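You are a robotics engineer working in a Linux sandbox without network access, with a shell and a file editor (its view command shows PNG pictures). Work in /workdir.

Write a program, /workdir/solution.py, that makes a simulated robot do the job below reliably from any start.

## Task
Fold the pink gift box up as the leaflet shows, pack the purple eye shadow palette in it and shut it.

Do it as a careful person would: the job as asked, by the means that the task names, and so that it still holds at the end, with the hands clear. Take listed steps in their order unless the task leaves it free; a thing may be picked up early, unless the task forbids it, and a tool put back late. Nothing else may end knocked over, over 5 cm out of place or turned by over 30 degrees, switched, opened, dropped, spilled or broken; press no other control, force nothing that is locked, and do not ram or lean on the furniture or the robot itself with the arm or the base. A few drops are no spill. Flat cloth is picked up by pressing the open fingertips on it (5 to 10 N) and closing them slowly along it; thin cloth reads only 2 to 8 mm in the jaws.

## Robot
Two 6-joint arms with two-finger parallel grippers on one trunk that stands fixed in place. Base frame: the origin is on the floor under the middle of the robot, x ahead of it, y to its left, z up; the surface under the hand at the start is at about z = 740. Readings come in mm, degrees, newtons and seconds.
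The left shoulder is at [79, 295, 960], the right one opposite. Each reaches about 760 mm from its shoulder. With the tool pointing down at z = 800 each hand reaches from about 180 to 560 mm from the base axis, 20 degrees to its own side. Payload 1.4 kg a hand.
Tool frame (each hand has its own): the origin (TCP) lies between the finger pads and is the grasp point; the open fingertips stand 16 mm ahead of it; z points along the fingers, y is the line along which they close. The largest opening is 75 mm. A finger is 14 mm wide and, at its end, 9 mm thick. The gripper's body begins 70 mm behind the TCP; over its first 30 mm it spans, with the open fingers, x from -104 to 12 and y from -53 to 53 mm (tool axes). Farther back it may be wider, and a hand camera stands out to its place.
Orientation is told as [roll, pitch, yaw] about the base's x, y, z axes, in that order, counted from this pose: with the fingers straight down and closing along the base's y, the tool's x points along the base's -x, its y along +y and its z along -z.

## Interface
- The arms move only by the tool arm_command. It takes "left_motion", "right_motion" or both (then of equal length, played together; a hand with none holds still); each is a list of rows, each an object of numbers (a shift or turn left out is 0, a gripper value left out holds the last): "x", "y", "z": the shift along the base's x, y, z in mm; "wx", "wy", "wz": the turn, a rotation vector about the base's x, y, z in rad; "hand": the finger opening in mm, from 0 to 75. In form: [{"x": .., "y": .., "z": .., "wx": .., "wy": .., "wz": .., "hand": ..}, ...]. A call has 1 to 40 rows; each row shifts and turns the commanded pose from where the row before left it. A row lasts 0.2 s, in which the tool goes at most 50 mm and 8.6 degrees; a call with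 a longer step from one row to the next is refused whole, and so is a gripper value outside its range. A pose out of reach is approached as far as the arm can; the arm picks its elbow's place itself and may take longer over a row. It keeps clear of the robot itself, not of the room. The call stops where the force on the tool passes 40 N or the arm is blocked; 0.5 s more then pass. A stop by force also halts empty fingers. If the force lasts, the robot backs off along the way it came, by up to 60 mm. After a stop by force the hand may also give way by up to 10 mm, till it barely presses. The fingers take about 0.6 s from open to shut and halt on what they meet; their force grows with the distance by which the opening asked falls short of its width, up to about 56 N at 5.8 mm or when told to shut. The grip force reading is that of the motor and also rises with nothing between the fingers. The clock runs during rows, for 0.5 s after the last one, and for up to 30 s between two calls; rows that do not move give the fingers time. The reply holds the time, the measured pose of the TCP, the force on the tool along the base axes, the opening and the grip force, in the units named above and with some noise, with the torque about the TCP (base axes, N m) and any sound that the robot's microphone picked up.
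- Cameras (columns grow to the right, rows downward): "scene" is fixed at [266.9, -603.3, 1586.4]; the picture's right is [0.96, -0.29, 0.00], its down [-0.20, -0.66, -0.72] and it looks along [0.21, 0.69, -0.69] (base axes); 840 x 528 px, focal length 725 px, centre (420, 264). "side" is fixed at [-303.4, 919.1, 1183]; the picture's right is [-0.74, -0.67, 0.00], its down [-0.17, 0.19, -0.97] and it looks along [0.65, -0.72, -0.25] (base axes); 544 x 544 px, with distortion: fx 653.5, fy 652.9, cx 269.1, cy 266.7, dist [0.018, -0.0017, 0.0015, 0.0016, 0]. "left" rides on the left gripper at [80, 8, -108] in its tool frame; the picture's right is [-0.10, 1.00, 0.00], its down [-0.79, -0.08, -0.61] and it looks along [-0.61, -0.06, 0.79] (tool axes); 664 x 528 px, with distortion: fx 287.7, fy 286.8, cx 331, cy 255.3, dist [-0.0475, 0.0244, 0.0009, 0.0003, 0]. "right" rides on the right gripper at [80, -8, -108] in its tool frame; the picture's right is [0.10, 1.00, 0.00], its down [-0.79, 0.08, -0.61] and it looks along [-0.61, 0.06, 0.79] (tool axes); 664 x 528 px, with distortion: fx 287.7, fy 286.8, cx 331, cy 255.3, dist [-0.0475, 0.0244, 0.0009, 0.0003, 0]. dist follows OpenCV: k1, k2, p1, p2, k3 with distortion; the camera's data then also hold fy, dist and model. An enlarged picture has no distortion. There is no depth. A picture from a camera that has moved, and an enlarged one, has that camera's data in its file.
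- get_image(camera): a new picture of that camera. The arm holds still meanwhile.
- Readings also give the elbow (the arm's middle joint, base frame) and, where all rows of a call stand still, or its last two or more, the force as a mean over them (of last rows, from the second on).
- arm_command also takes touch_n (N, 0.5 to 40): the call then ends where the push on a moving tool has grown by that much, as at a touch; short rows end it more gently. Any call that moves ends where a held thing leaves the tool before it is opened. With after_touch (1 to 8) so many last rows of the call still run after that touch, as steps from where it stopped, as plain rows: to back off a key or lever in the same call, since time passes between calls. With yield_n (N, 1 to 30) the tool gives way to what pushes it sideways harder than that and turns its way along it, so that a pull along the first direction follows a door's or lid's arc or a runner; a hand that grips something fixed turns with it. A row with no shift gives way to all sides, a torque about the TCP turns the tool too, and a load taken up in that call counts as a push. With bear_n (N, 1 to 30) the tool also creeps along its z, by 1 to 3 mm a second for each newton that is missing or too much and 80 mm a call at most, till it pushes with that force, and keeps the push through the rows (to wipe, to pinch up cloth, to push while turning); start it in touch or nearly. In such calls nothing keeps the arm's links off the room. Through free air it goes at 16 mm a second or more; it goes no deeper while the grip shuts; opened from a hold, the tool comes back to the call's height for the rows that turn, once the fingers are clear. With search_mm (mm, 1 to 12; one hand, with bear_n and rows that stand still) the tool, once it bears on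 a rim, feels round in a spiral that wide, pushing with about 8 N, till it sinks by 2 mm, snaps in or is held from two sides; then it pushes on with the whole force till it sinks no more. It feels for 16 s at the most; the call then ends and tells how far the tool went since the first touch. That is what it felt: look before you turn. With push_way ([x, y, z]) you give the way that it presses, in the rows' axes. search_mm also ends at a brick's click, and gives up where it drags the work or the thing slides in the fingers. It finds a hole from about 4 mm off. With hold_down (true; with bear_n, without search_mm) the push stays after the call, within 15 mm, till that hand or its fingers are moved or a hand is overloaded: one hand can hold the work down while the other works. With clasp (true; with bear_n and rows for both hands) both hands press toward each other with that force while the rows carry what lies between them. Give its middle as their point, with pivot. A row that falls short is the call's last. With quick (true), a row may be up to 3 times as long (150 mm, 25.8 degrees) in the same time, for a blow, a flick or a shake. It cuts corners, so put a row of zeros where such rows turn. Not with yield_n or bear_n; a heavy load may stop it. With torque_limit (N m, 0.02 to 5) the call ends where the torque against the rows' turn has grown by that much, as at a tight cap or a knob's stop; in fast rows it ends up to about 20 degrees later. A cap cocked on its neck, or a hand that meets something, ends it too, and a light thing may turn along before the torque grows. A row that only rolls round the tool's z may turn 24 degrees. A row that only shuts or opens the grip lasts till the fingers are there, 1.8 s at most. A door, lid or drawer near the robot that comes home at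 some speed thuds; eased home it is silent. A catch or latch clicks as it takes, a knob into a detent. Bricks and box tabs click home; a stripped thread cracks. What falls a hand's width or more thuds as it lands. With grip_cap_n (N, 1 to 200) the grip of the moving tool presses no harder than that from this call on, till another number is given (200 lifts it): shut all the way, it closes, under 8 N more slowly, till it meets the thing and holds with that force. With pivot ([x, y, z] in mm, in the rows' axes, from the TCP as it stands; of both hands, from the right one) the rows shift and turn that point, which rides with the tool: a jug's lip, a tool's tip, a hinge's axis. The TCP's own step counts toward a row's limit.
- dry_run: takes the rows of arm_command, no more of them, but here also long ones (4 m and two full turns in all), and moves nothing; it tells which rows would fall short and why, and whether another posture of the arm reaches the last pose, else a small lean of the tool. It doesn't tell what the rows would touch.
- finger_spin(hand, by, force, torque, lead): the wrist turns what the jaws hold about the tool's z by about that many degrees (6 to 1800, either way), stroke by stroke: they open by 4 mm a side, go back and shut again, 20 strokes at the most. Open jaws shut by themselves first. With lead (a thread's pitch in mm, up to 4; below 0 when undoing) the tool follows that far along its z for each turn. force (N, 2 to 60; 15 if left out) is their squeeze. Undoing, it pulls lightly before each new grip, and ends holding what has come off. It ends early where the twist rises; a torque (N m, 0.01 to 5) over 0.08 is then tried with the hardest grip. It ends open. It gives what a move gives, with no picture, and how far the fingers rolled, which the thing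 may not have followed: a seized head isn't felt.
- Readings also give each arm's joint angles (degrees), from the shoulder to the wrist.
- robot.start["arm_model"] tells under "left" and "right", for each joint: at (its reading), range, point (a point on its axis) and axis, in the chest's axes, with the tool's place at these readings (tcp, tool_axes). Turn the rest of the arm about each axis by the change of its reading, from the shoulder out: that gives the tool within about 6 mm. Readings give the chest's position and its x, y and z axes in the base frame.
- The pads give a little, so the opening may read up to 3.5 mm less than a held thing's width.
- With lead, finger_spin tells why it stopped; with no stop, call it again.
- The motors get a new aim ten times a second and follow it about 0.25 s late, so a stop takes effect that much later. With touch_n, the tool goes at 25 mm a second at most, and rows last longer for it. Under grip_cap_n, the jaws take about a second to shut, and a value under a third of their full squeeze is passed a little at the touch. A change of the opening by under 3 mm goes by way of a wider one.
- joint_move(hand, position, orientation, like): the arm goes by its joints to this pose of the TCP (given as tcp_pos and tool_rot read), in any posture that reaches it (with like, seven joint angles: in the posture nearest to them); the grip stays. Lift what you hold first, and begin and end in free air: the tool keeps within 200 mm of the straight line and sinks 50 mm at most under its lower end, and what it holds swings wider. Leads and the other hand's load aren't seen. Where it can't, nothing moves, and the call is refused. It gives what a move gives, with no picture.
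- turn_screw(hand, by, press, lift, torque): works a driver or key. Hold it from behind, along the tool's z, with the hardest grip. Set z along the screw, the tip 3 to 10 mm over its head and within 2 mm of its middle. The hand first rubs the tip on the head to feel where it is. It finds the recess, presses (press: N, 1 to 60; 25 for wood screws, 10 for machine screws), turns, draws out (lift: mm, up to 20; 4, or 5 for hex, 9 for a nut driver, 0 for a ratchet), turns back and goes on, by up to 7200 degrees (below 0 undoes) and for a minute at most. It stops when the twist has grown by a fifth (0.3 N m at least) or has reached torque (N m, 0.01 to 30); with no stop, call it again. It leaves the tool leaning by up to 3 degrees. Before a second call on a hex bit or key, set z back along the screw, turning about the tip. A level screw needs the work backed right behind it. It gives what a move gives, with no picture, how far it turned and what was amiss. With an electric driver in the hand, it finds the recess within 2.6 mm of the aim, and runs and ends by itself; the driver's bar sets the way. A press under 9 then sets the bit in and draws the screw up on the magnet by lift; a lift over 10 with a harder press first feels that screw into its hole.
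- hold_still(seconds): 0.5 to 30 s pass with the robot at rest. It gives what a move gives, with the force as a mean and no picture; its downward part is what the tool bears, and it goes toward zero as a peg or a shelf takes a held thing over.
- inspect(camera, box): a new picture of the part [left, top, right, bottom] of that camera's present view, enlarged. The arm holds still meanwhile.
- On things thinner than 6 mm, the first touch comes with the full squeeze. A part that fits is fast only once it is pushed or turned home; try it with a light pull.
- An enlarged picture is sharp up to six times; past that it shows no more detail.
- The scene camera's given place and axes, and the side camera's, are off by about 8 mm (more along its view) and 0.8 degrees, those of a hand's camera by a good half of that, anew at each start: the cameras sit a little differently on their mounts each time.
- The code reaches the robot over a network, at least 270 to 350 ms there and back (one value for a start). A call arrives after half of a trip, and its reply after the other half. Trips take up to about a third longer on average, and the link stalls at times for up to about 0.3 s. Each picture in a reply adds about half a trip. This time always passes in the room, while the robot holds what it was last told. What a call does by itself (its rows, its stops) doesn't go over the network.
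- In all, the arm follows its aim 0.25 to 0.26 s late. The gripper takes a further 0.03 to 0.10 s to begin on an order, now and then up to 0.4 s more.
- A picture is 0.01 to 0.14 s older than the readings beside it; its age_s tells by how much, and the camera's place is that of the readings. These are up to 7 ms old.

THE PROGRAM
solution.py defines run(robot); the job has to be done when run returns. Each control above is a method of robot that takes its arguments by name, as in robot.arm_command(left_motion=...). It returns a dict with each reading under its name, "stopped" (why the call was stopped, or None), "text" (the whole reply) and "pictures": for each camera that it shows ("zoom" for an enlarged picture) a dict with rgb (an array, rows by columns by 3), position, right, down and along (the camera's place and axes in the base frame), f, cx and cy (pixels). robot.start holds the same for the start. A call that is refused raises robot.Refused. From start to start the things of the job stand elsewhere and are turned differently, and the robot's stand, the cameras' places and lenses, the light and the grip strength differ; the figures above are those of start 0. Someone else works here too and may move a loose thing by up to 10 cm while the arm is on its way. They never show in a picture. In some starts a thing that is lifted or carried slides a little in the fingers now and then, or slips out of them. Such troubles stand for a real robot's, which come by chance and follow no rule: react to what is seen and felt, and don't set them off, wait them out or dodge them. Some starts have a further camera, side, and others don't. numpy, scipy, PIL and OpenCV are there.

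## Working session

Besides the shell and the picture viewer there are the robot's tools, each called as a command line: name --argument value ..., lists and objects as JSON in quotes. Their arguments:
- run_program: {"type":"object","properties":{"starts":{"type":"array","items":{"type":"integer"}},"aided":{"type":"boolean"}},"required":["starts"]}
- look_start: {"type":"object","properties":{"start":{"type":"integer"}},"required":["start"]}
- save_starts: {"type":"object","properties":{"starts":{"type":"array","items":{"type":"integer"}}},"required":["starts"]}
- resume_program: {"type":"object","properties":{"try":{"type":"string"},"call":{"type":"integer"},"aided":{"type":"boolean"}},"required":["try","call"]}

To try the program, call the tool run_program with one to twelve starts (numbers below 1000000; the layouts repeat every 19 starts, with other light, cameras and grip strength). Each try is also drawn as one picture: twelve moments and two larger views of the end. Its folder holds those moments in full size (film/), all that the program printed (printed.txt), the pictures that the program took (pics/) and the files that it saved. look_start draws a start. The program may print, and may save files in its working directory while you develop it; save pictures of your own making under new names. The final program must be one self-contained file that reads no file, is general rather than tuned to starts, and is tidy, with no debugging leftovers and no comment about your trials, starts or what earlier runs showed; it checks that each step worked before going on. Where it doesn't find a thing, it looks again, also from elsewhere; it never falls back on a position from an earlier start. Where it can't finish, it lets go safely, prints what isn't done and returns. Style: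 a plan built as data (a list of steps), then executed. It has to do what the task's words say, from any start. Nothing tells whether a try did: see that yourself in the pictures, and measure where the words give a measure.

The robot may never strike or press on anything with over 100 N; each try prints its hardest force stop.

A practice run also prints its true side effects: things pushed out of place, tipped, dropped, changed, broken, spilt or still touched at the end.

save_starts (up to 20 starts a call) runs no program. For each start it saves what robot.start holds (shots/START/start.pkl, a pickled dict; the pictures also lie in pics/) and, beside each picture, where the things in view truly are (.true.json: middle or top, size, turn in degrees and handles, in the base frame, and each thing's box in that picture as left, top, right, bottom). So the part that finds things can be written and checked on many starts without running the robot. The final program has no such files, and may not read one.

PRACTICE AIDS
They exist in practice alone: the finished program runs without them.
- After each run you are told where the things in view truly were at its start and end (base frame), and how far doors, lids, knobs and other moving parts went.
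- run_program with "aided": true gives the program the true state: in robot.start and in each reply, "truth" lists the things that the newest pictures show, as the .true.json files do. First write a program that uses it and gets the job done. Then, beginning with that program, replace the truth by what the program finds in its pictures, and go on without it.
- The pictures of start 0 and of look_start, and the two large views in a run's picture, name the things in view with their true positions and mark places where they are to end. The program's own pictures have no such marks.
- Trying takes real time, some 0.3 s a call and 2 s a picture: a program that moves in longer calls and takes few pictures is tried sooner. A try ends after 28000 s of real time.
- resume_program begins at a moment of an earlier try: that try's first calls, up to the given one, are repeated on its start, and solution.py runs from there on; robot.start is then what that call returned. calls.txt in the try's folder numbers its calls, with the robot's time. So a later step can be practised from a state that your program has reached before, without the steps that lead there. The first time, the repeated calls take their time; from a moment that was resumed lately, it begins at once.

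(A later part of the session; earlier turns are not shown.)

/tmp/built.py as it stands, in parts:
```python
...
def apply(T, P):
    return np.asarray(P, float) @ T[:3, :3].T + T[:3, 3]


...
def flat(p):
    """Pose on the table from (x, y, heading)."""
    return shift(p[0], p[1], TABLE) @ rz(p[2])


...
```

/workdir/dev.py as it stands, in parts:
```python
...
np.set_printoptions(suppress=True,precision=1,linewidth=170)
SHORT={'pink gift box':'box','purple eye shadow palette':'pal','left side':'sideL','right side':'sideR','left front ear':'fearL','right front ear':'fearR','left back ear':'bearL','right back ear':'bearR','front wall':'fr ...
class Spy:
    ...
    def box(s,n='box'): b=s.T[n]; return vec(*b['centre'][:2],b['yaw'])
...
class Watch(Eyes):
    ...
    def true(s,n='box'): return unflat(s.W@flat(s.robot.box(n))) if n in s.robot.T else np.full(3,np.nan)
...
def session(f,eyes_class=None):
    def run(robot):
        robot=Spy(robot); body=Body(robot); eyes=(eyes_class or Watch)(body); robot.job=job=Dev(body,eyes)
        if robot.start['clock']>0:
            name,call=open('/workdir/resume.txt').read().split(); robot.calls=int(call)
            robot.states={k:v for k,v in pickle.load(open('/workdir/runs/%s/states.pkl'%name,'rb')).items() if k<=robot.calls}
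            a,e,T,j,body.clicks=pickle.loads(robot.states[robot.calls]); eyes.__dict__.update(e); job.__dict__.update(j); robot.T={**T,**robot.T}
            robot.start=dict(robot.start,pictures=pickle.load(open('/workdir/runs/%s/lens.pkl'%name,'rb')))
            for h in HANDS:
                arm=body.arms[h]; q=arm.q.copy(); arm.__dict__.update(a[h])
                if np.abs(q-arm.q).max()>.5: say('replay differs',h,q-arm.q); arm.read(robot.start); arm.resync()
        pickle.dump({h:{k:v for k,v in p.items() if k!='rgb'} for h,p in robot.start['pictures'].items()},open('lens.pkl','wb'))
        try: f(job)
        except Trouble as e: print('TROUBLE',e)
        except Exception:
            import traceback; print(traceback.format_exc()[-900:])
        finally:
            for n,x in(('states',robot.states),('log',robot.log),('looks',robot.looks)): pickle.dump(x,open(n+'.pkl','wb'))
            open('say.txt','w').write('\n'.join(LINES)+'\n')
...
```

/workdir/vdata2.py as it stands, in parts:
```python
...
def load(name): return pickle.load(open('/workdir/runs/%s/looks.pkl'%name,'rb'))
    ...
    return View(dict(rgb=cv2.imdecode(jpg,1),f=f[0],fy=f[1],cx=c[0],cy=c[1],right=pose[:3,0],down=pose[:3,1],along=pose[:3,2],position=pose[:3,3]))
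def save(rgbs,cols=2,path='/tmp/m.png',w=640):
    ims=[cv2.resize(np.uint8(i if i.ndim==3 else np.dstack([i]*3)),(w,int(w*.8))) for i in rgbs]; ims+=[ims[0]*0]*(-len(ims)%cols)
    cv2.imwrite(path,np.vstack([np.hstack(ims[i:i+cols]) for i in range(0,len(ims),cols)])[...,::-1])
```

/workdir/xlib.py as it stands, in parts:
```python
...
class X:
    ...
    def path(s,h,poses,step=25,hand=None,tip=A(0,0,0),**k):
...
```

```bash
cd /workdir && export OMP_NUM_THREADS=1
cat > /tmp/lay.py <<'EOF'
import sys; sys.path.insert(0,'/workdir')
from dev import *
import json,glob
ims=[]
for n in range(19):
    T={}
    for f in glob.glob('/workdir/shots/%d/pics/*.true.json'%n):
        d=json.load(open(f)); d=d if isinstance(d,list) else d.get('things',d)
        for t in d: T.setdefault(t['name'],t)
    b=T['pink gift box']; p=T['purple eye shadow palette']; box=vec(*b['centre'][:2],b['yaw']); pal=vec(*p['centre'][:2],p['yaw'])
    others={k:(np.round(v['centre'][:2]),np.round(v.get('size',[0])[:2])) for k,v in T.items() if 'gift box' not in k and 'palette' not in k and ('shirt' in k and 'folded' in k or 'basket' in k)}
    mid=apply(flat(box),MIDDLE)[:2]; path=CENTRE-mid
    im=np.full((400,400,3),255,np.uint8); P=lambda q:np.int32(np.c_[(400-np.array(q)[:,1])/2,(800-np.array(q)[:,0])/2])
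    for u in np.linspace(1,0,12):
        for o in OUTLINES: cv2.fillConvexPoly(im,P(apply(flat(box),np.c_[o,0*o[:,0]])[:,:2]+u*path),(200,200,255) if u else (120,120,255))
    cv2.fillConvexPoly(im,P(apply(flat(pal),PALETTE_CORNERS[[0,2,6,4]])[:,:2]),(128,0,128))
    sh=T.get('folded lilac t-shirt'); edge=sh['centre'][0]-184 if sh else 0
    cv2.line(im,tuple(P([(edge,400)])[0]),tuple(P([(edge,-400)])[0]),(0,0,0))
    if sh: cv2.line(im,tuple(P([(0,sh['centre'][1]+143)])[0]),tuple(P([(800,sh['centre'][1]+143)])[0]),(255,0,0))
    cv2.putText(im,str(n),(5,25),0,.8,(0,0,0),2); ims.append(cv2.resize(im,(300,300),interpolation=cv2.INTER_AREA))
    print(n,box.round(),mid.round(),pal.round(),'edge',edge,[v[0] for v in others.values()])
ims.append(ims[0]*0); cv2.imwrite('/tmp/m.png',np.vstack([np.hstack(ims[i:i+5]) for i in range(0,20,5)]))
EOF
python /tmp/lay.py
```

```text
0 [512. 181. 116.] [472. 161.] [484. -55.  96.] edge 285.0 [array([ 469., -334.])]
1 [472.  84.  -2.] [474. 129.] [ 620.  -92. -170.] edge 335.0 [array([ 519., -334.])]
2 [491.  48. -30.] [514.  87.] [ 400. -135.  -95.] edge 285.0 [array([ 469., -384.])]
3 [273. 123. -31.] [296. 162.] [ 321. -181.  144.] edge 185.0 [array([ 369., -434.])]
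4 [513.   2.  29.] [491.  41.] [ 430. -174.  120.] edge 285.0 [array([ 469., -484.])]
5 [384.  36.  40.] [355.  70.] [ 224. -192.  172.] edge 0 []
6 [334. 159.  -1.] [335. 204.] [ 238.  -63. -179.] edge 0 []
7 [373. 186. -96.] [418. 181.] [352. -36. 166.] edge 185.0 [array([ 369., -284.])]
8 [ 503.  232. -117.] [543. 212.] [589. -35. 179.] edge 335.0 [array([ 519., -334.])]
9 [454. 136. -83.] [499. 141.] [440. -57.  33.] edge 285.0 [array([ 469., -334.])]
10 [517. 168. 160.] [502. 126.] [ 614. -155.  -30.] edge 335.0 [array([ 519., -434.]), array([575., 540.])]
11 [536.  79.  73.] [493.  92.] [ 511. -124. -180.] edge 285.0 [array([ 469., -384.])]
12 [532. 152.  77.] [488. 162.] [531. -70. -16.] edge 285.0 [array([ 469., -334.])]
13 [422. 172. -52.] [457. 200.] [438. -26. 172.] edge 235.0 [array([ 419., -334.])]
14 [ 420.   82. -128.] [455.  54.] [ 325. -142.  160.] edge 235.0 [array([ 419., -384.])]
15 [429. 185.  82.] [384. 191.] [258. -57. 150.] edge 0 []
16 [ 382.  210. -126.] [418. 184.] [ 445.  -50. -145.] edge 235.0 [array([ 419., -334.])]
17 [513. 175. -70.] [555. 190.] [ 409. -126. -148.] edge 335.0 [array([ 519., -384.])]
18 [462.  74. 104.] [418.  63.] [ 426. -235.  -69.] edge 185.0 [array([ 369., -484.]), array([425., 490.])]
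```

View /tmp/m.png

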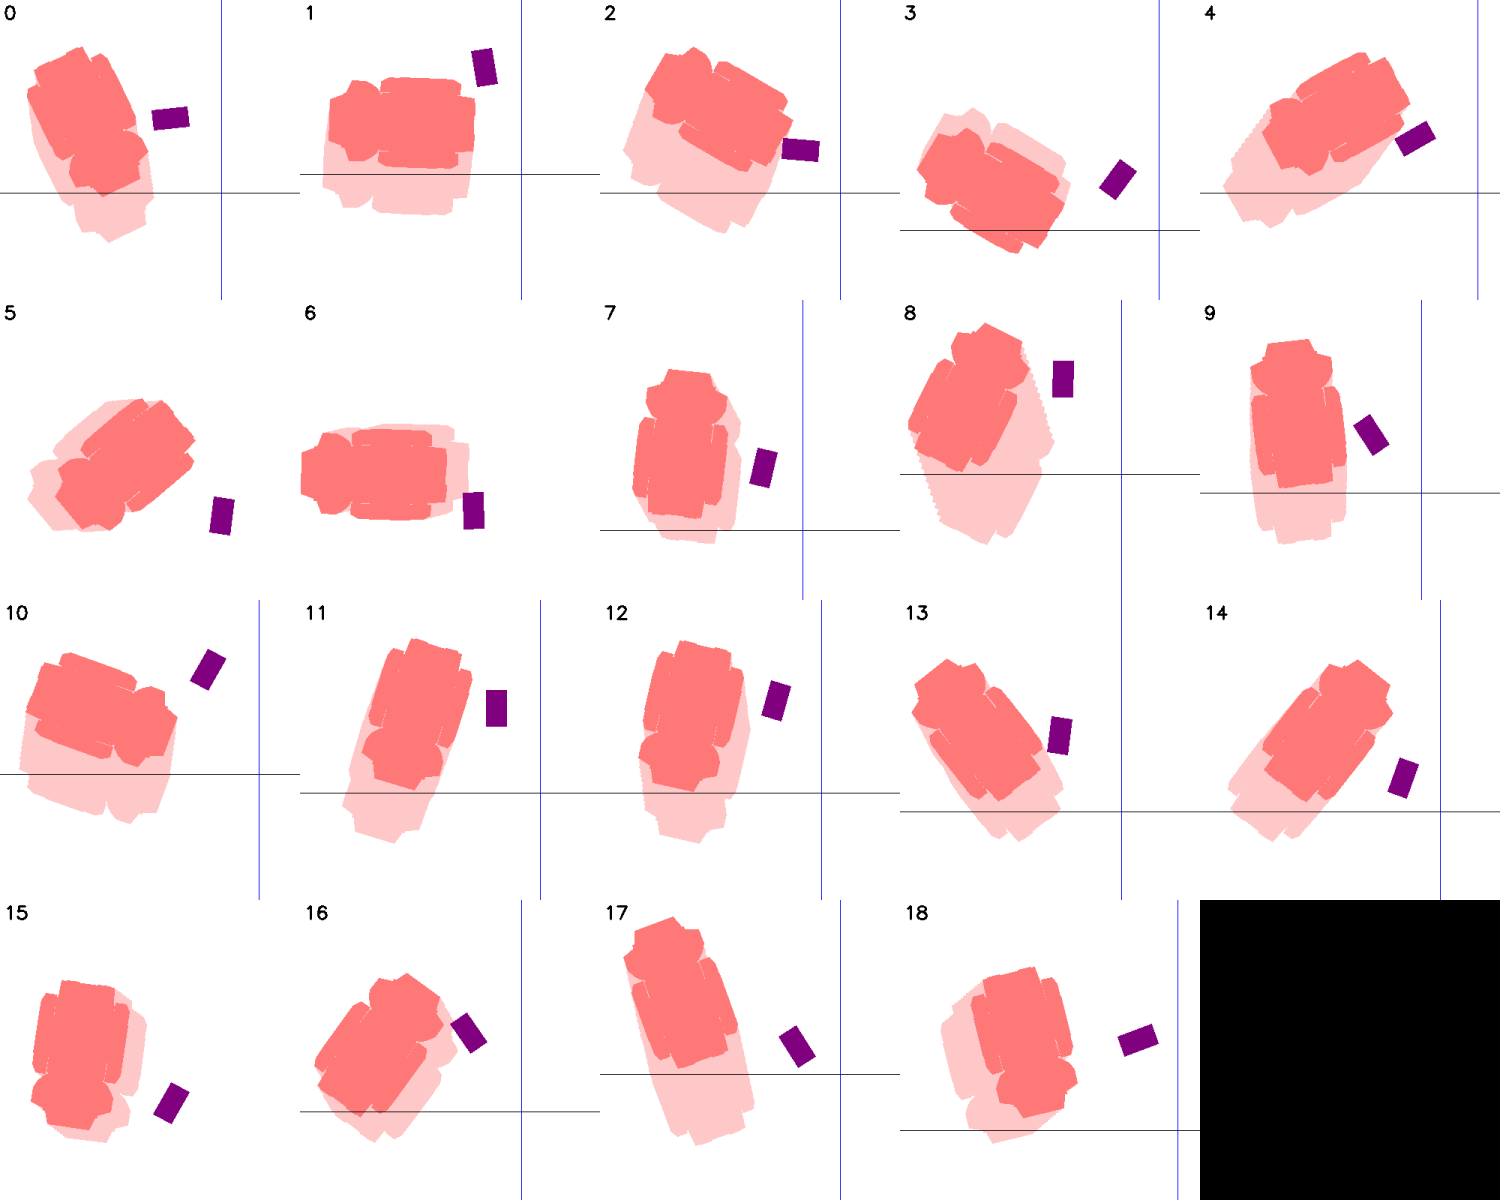

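```bash
cd /workdir && ls -la && wc -l core.py vis.py track.py see.py hands.py skills.py job.py dev.py
```

```text
total 220
drwxr-xr-x  8 agent agent  4096 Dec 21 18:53 .
drwxr-xr-x 22 root  root   4096 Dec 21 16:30 ..
drwxr-xr-x  2 agent agent  4096 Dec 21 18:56 __pycache__
-rw-r--r--  1 agent agent  1151 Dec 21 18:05 build.py
-rw-r--r--  1 agent agent 12837 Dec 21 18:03 core.py
-rw-r--r--  1 agent agent  6093 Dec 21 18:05 dev.py
-rw-r--r--  1 agent agent  1587 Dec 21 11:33 feas.py
-rw-r--r--  1 agent agent  1711 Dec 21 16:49 ghost.py
-rw-r--r--  1 agent agent  9171 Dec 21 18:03 hands.py
-rw-r--r--  1 agent agent  7248 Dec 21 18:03 job.py
-rw-r--r--  1 agent agent 13137 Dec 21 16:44 lab.py
-rw-r--r--  1 agent agent   733 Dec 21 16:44 labjob.py
-rw-r--r--  1 agent agent   834 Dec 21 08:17 mont.py
drwxr-xr-x  4 agent agent  4096 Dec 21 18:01 old
drwxr-xr-x  2 agent agent  4096 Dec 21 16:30 pics
-rw-r--r--  1 agent agent    16 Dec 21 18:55 resume.txt
drwxr-xr-x 73 agent agent  4096 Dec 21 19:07 runs
-rw-r--r--  1 agent agent  6281 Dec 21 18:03 see.py
drwxr-xr-x 21 agent agent  4096 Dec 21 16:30 shots
-rw-r--r--  1 agent agent 28475 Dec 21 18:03 skills.py
-rw-r--r--  1 agent agent  1913 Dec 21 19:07 solution.py
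drwxr-xr-x  3 agent agent  4096 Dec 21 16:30 start0
-rw-r--r--  1 agent agent   105 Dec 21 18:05 stub.py
-rw-r--r--  1 agent agent 10142 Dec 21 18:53 track.py
-rw-r--r--  1 agent agent  1271 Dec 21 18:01 vdata.py
-rw-r--r--  1 agent agent   608 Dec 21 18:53 vdata2.py
-rw-r--r--  1 agent agent 12337 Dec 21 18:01 vis.py
-rw-r--r--  1 agent agent  4176 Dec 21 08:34 xlib.py
  343 core.py
  222 vis.py
  202 track.py
  134 see.py
  187 hands.py
  476 skills.py
  170 job.py
   84 dev.py
 1818 total
```

```bash
cd /workdir && cat core.py
```

```text
from collections import namedtuple
from contextlib import suppress
from itertools import product

import cv2
import numpy as np
from scipy.optimize import least_squares
from scipy.spatial.transform import Rotation

HANDS = ("left", "right")
TABLE = 740.0
CENTRE = np.array([350.0, 145.0])


def vec(*a):
    return np.array(a, float)


def first(items):
    return items[0]


def sind(deg):
    return np.sin(np.radians(deg))


def cosd(deg):
    return np.cos(np.radians(deg))


def wrap(deg):
    return (deg + 180) % 360 - 180


def ramp(value, low, high):
    return np.clip((value - low) / (high - low), 0, 1)


def shift(x=0.0, y=0.0, z=0.0):
    T = np.eye(4)
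    T[:3, 3] = x, y, z
    return T


def _turn(i, j, deg):
    T = np.eye(4)
    c, s = np.cos(np.radians(deg)), np.sin(np.radians(deg))
    T[i, i], T[i, j], T[j, i], T[j, j] = c, -s, s, c
    return T


def rx(deg):
    return _turn(1, 2, deg)


def ry(deg):
    return _turn(2, 0, deg)


def rz(deg):
    return _turn(0, 1, deg)


def twist(x):
    """Pose from a shift (mm) and a rotation vector (degrees)."""
    T = shift(*x[:3])
    T[:3, :3] = cv2.Rodrigues(np.radians(np.array(x[3:6], float)))[0]
    return T


def untwist(T):
    return np.r_[T[:3, 3], np.degrees(Rotation.from_matrix(T[:3, :3]).as_rotvec())]


def inv(T):
    I = np.eye(4)
    I[:3, :3] = T[:3, :3].T
    I[:3, 3] = -T[:3, :3].T @ T[:3, 3]
    return I


def apply(T, P):
    return np.asarray(P, float) @ T[:3, :3].T + T[:3, 3]


def gap(A, B):
    """Shift and turn, in the common outer frame, that lead from pose A to pose B."""
    return np.r_[B[:3, 3] - A[:3, 3], untwist(B @ inv(A))[3:]]


def blend(A, B, u):
    d = gap(A, B) * u
    T = twist(np.r_[0, 0, 0, d[3:]]) @ A
    T[:3, 3] = A[:3, 3] + d[:3]
    return T


def flat(p):
    """Pose on the table from (x, y, heading)."""
    return shift(p[0], p[1], TABLE) @ rz(p[2])


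def heading(v):
    return np.degrees(np.arctan2(v[1], v[0]))


DOWN = ry(180)
TIP = shift(z=16)
PRESS = vec(0, 0, -1, 0, 0, 0)
LINKS = (20.0, 264.0, 252.2, 74.0)
ELBOW_BEND = 13.76
WRIST_TO_TIP = shift(44, 0, 166.3) @ TIP
Q_LOW, Q_HIGH = vec(-148, -88, 18, -88, -88, -118), vec(148, 118, 175, 88, 88, 118)
HAND_BALLS = np.array([(-44, 0, -140, 72), (-26, 0, -70, 50)])
STAND = (170, 895)
STIFFNESS = np.radians(vec(80, 80, 80, 10, 10, 10))
STICTION = vec(0.1, 0.3, 0.2, 0.2, 0.15, 0.15)
CAL_MEAN = np.r_[np.zeros(18), 0.05, 0.05, 0.15, 0.5, 0.5, 0.5, 0]
CAL_SPREAD = np.r_[2, 2, 2, 4, 3, 4, 4, 4, 7, .5, .5, .5, 10, 10, 5, 1, 1, .5, .01, .08, .1, .2, .2, .01, 3]


class Arm:
    def __init__(self, hand, start):
        self.hand, self.sign = hand, (-1 if hand == "left" else 1)
        self.root = shift(60, -300 * self.sign, 960)
        self.cal = CAL_MEAN.copy()
        along, right = vec(-0.609, 0.06 * self.sign, 0.791), vec(0.0975 * self.sign, 0.995, 0)
        along /= np.linalg.norm(along)
        right -= along * (right @ along)
        right /= np.linalg.norm(right)
        self.mount = shift(80, -8 * self.sign, -124)
        self.mount[:3, :3] = np.array([right, np.cross(along, right), along]).T
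        self.read(start)
        self.aim_q = self.q.copy()
        self.bias = np.zeros(6)
        self.drag = np.zeros(6)
        self.goal, self.push = self.pose(), np.zeros(6)
        self.opening, self.lost = self.width, False

    def read(self, reply):
        h, j = self.hand, reply[self.hand + "_joint angles"]
        self.q = vec(self.sign * j[0], j[1], j[3], j[4], self.sign * (j[5] - 90), self.sign * j[6])
        r = reply[h + "_tool_rot"]
        q = self.solve(shift(*reply[h + "_tcp_pos"]) @ rz(r[2]) @ ry(r[1]) @ rx(r[0]) @ DOWN @ TIP)
        if q is not None and np.abs(q - self.q).max() < 0.5:
            self.q = (self.q + q) / 2
        self.width = reply[h + "_grip_width"]

    def resync(self):
        self.aim_q, self.drag = self.q.copy(), np.zeros(6)
        self.goal, self.push, self.opening, self.lost = self.pose(), np.zeros(6), -9, True

    def recalibrate(self, cal):
        q = self.plan(self.goal, self.push)[0]
        self.cal = cal
        self.goal = self.true_pose(q, self.levers(q)[1])

    def chain(self, q):
        steps = (rz(q[0]), shift(LINKS[0]) @ ry(q[1]), shift(z=LINKS[1]) @ ry(q[2] - ELBOW_BEND),
                 shift(z=LINKS[2]) @ ry(q[3] + ELBOW_BEND), shift(z=LINKS[3]) @ rx(q[4]), rz(q[5]), WRIST_TO_TIP)
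        frames = [self.root]
        for step in steps:
            frames.append(frames[-1] @ step)
        return np.array(frames[1:])

    def solve(self, T):
        w = (inv(self.root) @ T @ inv(WRIST_TO_TIP))[:3, 3]
        bearing = heading(w)
        M = (rz(-bearing) @ T)[:3, :3]
        pitch = np.arctan2(M[0, 2], M[2, 2]) % (2 * np.pi)
        r, z = np.hypot(w[0], w[1]) - LINKS[0] - LINKS[3] * np.sin(pitch), w[2] - LINKS[3] * np.cos(pitch)
        c = (r * r + z * z - LINKS[1] ** 2 - LINKS[2] ** 2) / (2 * LINKS[1] * LINKS[2])
        if abs(c) > 1:
            return None
        elbow = np.arccos(c)
        shoulder = np.arctan2(r, z) - np.arctan2(LINKS[2] * np.sin(elbow), LINKS[1] + LINKS[2] * c)
        q = np.degrees(vec(0, shoulder, elbow, pitch - shoulder - elbow, -np.arcsin(M[1, 2]), np.arctan2(M[1, 0], M[1, 1])))
        return q + vec(bearing, 0, ELBOW_BEND, -ELBOW_BEND, 0, 0)

    def levers(self, q):
        """Joint torques (N m) for each newton at the fingertips, and those of the arm's weight."""
        C = self.chain(q)
        P, axes = C[:, :3, 3], C[np.arange(6), :3, [2, 1, 1, 1, 0, 2]]
        centres = np.array([(P[1] + P[2]) / 2, (P[2] + P[3]) / 2, (P[3] + P[4]) / 2, P[4], P[4] + 70 * axes[5]])
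        weights = -9.81 * np.triu(np.ones((6, 6)))[:, 1:] * vec(1.2, 1.0, 0.45, 0.4, 0.6)
        arm = (weights[:, :, None] * (centres[None] - P[:6, None])).sum(1)
        return np.c_[np.cross(axes, P[6] - P[:6]), axes] / 1000, (axes[:, 0] * arm[:, 1] - axes[:, 1] * arm[:, 0]) / 1000

    def _slip(self, cal):
        return self.root @ twist(cal[12:18]) @ inv(self.root)

    def true_pose(self, q, torque, cal=None):
        cal = self.cal if cal is None else cal
        return self._slip(cal) @ self.chain(q + cal[:6] + cal[18:24] * torque)[6] @ shift(z=cal[24])

    def pose(self):
        return self.true_pose(self.q, self.strain())

    def strain(self):
        return self.levers(self.q)[1] - self.load()

    def load(self):
        """Joint torques with which the arm pushes on things."""
        lag = self.aim_q - self.bias - self.q
        return (lag - np.clip(lag, -STICTION, STICTION)) * STIFFNESS

    def camera(self, cal=None):
        cal = self.cal if cal is None else cal
        return shift(z=-cal[24]) @ self.mount @ twist(cal[6:12])

    def plan(self, T, push):
        """Motor angles at which the fingertips truly are at T, and the aim that makes them push so."""
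        q = self.solve(inv(self._slip(self.cal)) @ T @ shift(z=-self.cal[24]))
        if q is None:
            return None, None
        J, weight = self.levers(q)
        q = q - self.cal[:6] - self.cal[18:24] * (weight - J @ push)
        return q, q + J @ push / STIFFNESS

    def margin(self, T, push=np.zeros(6)):
        q = self.plan(T, push)[1]
        if q is None:
            return -99
        x, _, z = apply(T, HAND_BALLS[:, :3]).T
        room = np.hypot(np.maximum(x - STAND[0], 0), np.maximum(z - STAND[1], 0)) - HAND_BALLS[:, 3]
        x, _, z = apply(T, self.mount[:3, 3])
        return min((q - Q_LOW).min(), (Q_HIGH - q).min(), room.min() + 4, max(x - 160, z - 960))

    def row(self, before, after):
        d = gap(self.chain(before)[6] @ inv(TIP), self.chain(after)[6] @ inv(TIP))
        return dict(zip(("x", "y", "z", "wx", "wy", "wz"), map(float, np.r_[d[:3], np.radians(d[3:])])))

    def force(self):
        """Push of the fingertips, from how far the joints lag behind their aim."""
        J = self.levers(self.q)[0][:, :3]
        w = 1 / (STICTION * STIFFNESS + 0.03)
        return np.linalg.lstsq(J * w[:, None], (self.aim_q - self.bias - self.q) * STIFFNESS * w, rcond=None)[0]

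    def wrench(self):
        return np.linalg.solve(self.levers(self.q)[0], (self.aim_q - self.bias - self.q) * STIFFNESS)


class Trouble(Exception):
    pass


class Way:
    """A way point of the fingertips."""
    def __init__(self, T, push=(0, 0, 0), opening=None, speed=60, at=None, moment=(0, 0, 0), time=0):
        lever = np.zeros(3) if at is None else at - T[:3, 3]
        self.push = np.array(push, float) if len(push) == 6 else np.r_[push, np.cross(lever, push) + moment]
        self.T, self.opening, self.speed, self.time = T, opening, speed, time


class Body:
    def __init__(self, robot):
        self.robot = robot
        self.arms = {h: Arm(h, robot.start) for h in HANDS}
        self.reply = robot.start
        self.clicks = 0

    def take(self, reply):
        self.reply = reply
        self.clicks += str(reply.get("heard")).count("click")
        for arm in self.arms.values():
            arm.read(reply)

    def _track(self, arm, ways):
        out, T, push, opening = [], arm.goal, arm.push, None
        for way in ways:
            d = gap(T, way.T)
            n = int(np.ceil(max(1, np.linalg.norm(d[:3]) / (0.2 * way.speed), np.linalg.norm(d[3:]) / min(7, 0.07 * way.speed),
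                                np.linalg.norm((way.push - push)[:3]) / 2.5, way.time / 0.2) - 1e-6))
            for u in np.arange(1, n + 1) / n:
                width = way.opening if opening is None or way.opening is None else opening + u * (way.opening - opening)
                out.append((blend(T, way.T, u), push + u * (way.push - push), width))
            T, push, opening = way.T, way.push, way.opening
        return out

    def _rows(self, arm, track):
        rows, states = [], []
        last_q, aim, drag, opening = arm.plan(arm.goal, arm.push)[0], arm.aim_q, arm.drag, arm.opening
        for T, push, width in track:
            q, want = arm.plan(T, push)
            if q is None or (want < Q_LOW - 2).any() or (want > Q_HIGH - 1).any():
                raise Trouble("the %s arm cannot reach %s" % (arm.hand, T[:3, 3].round()))
            drag = np.clip(drag + (q - last_q), -STICTION, STICTION)
            want = want + drag + arm.bias
            row = arm.row(aim, want)
            if width is not None and (abs(width - opening) >= 3 or (width in (0, 75) and width != opening)):
                row["hand"] = opening = float(np.clip(width, 0, 75))
            rows.append(row)
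            states.append((T, push, opening, want, drag))
            last_q, aim = q, want
        return rows, states

    def move(self, cap=None, **ways):
        options = {} if cap is None else {"grip_cap_n": cap}
        tracks = {h: self._track(self.arms[h], w) for h, w in ways.items()}
        n = max(map(len, tracks.values()))
        plans = {h: self._rows(self.arms[h], t + t[-1:] * (n - len(t))) for h, t in tracks.items()}
        for i in range(0, n, 40):
            self.take(self.robot.arm_command(**{h + "_motion": rows[i:i + 40] for h, (rows, _) in plans.items()}, **options))
            for h, (_, states) in plans.items():
                arm = self.arms[h]
                arm.goal, arm.push, arm.opening, arm.aim_q, arm.drag = states[min(i + 40, n) - 1]
            if self.reply["stopped"] or "short" in self.reply["text"]:
                for h in plans:
                    self.arms[h].resync()
                return False
        return True

    def allows(self, hand, ways):
        """Whether the arm can pass these way points without meeting the robot itself."""
        arm = self.arms[hand]
        aims = [arm.aim_q] + [arm.plan(way.T, way.push)[1] for way in ways]
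        if any(q is None for q in aims):
            return False
        return "short" not in self.robot.dry_run(**{hand + "_motion": list(map(arm.row, aims, aims[1:]))[:40]})["text"]

    def wait(self, seconds):
        self.take(self.robot.hold_still(seconds=seconds))

    def free(self, cap=None, **ways):
        """A move that ends in free air, where the readings show what the motors aim at."""
        done = self.move(cap, **ways)
        for h in ways:
            arm = self.arms[h]
            if done and arm.lost:
                arm.aim_q, arm.lost = arm.q + arm.drag + arm.bias, False
                arm.goal = arm.pose()
        return done

    def settle(self, hand, within=1.0, tries=3):
        """In free air: bring the fingertips to their goal in spite of the joints' friction."""
        arm = self.arms[hand]
        for _ in range(tries):
            if np.linalg.norm(gap(arm.pose(), arm.goal)[:3]) < within:
                break
            miss = arm.plan(arm.goal, arm.push)[0] - arm.q
            keep, arm.bias = arm.bias, arm.bias + miss
            self.move(**{hand: [Way(arm.goal, arm.push)]})
            arm.bias = keep
```

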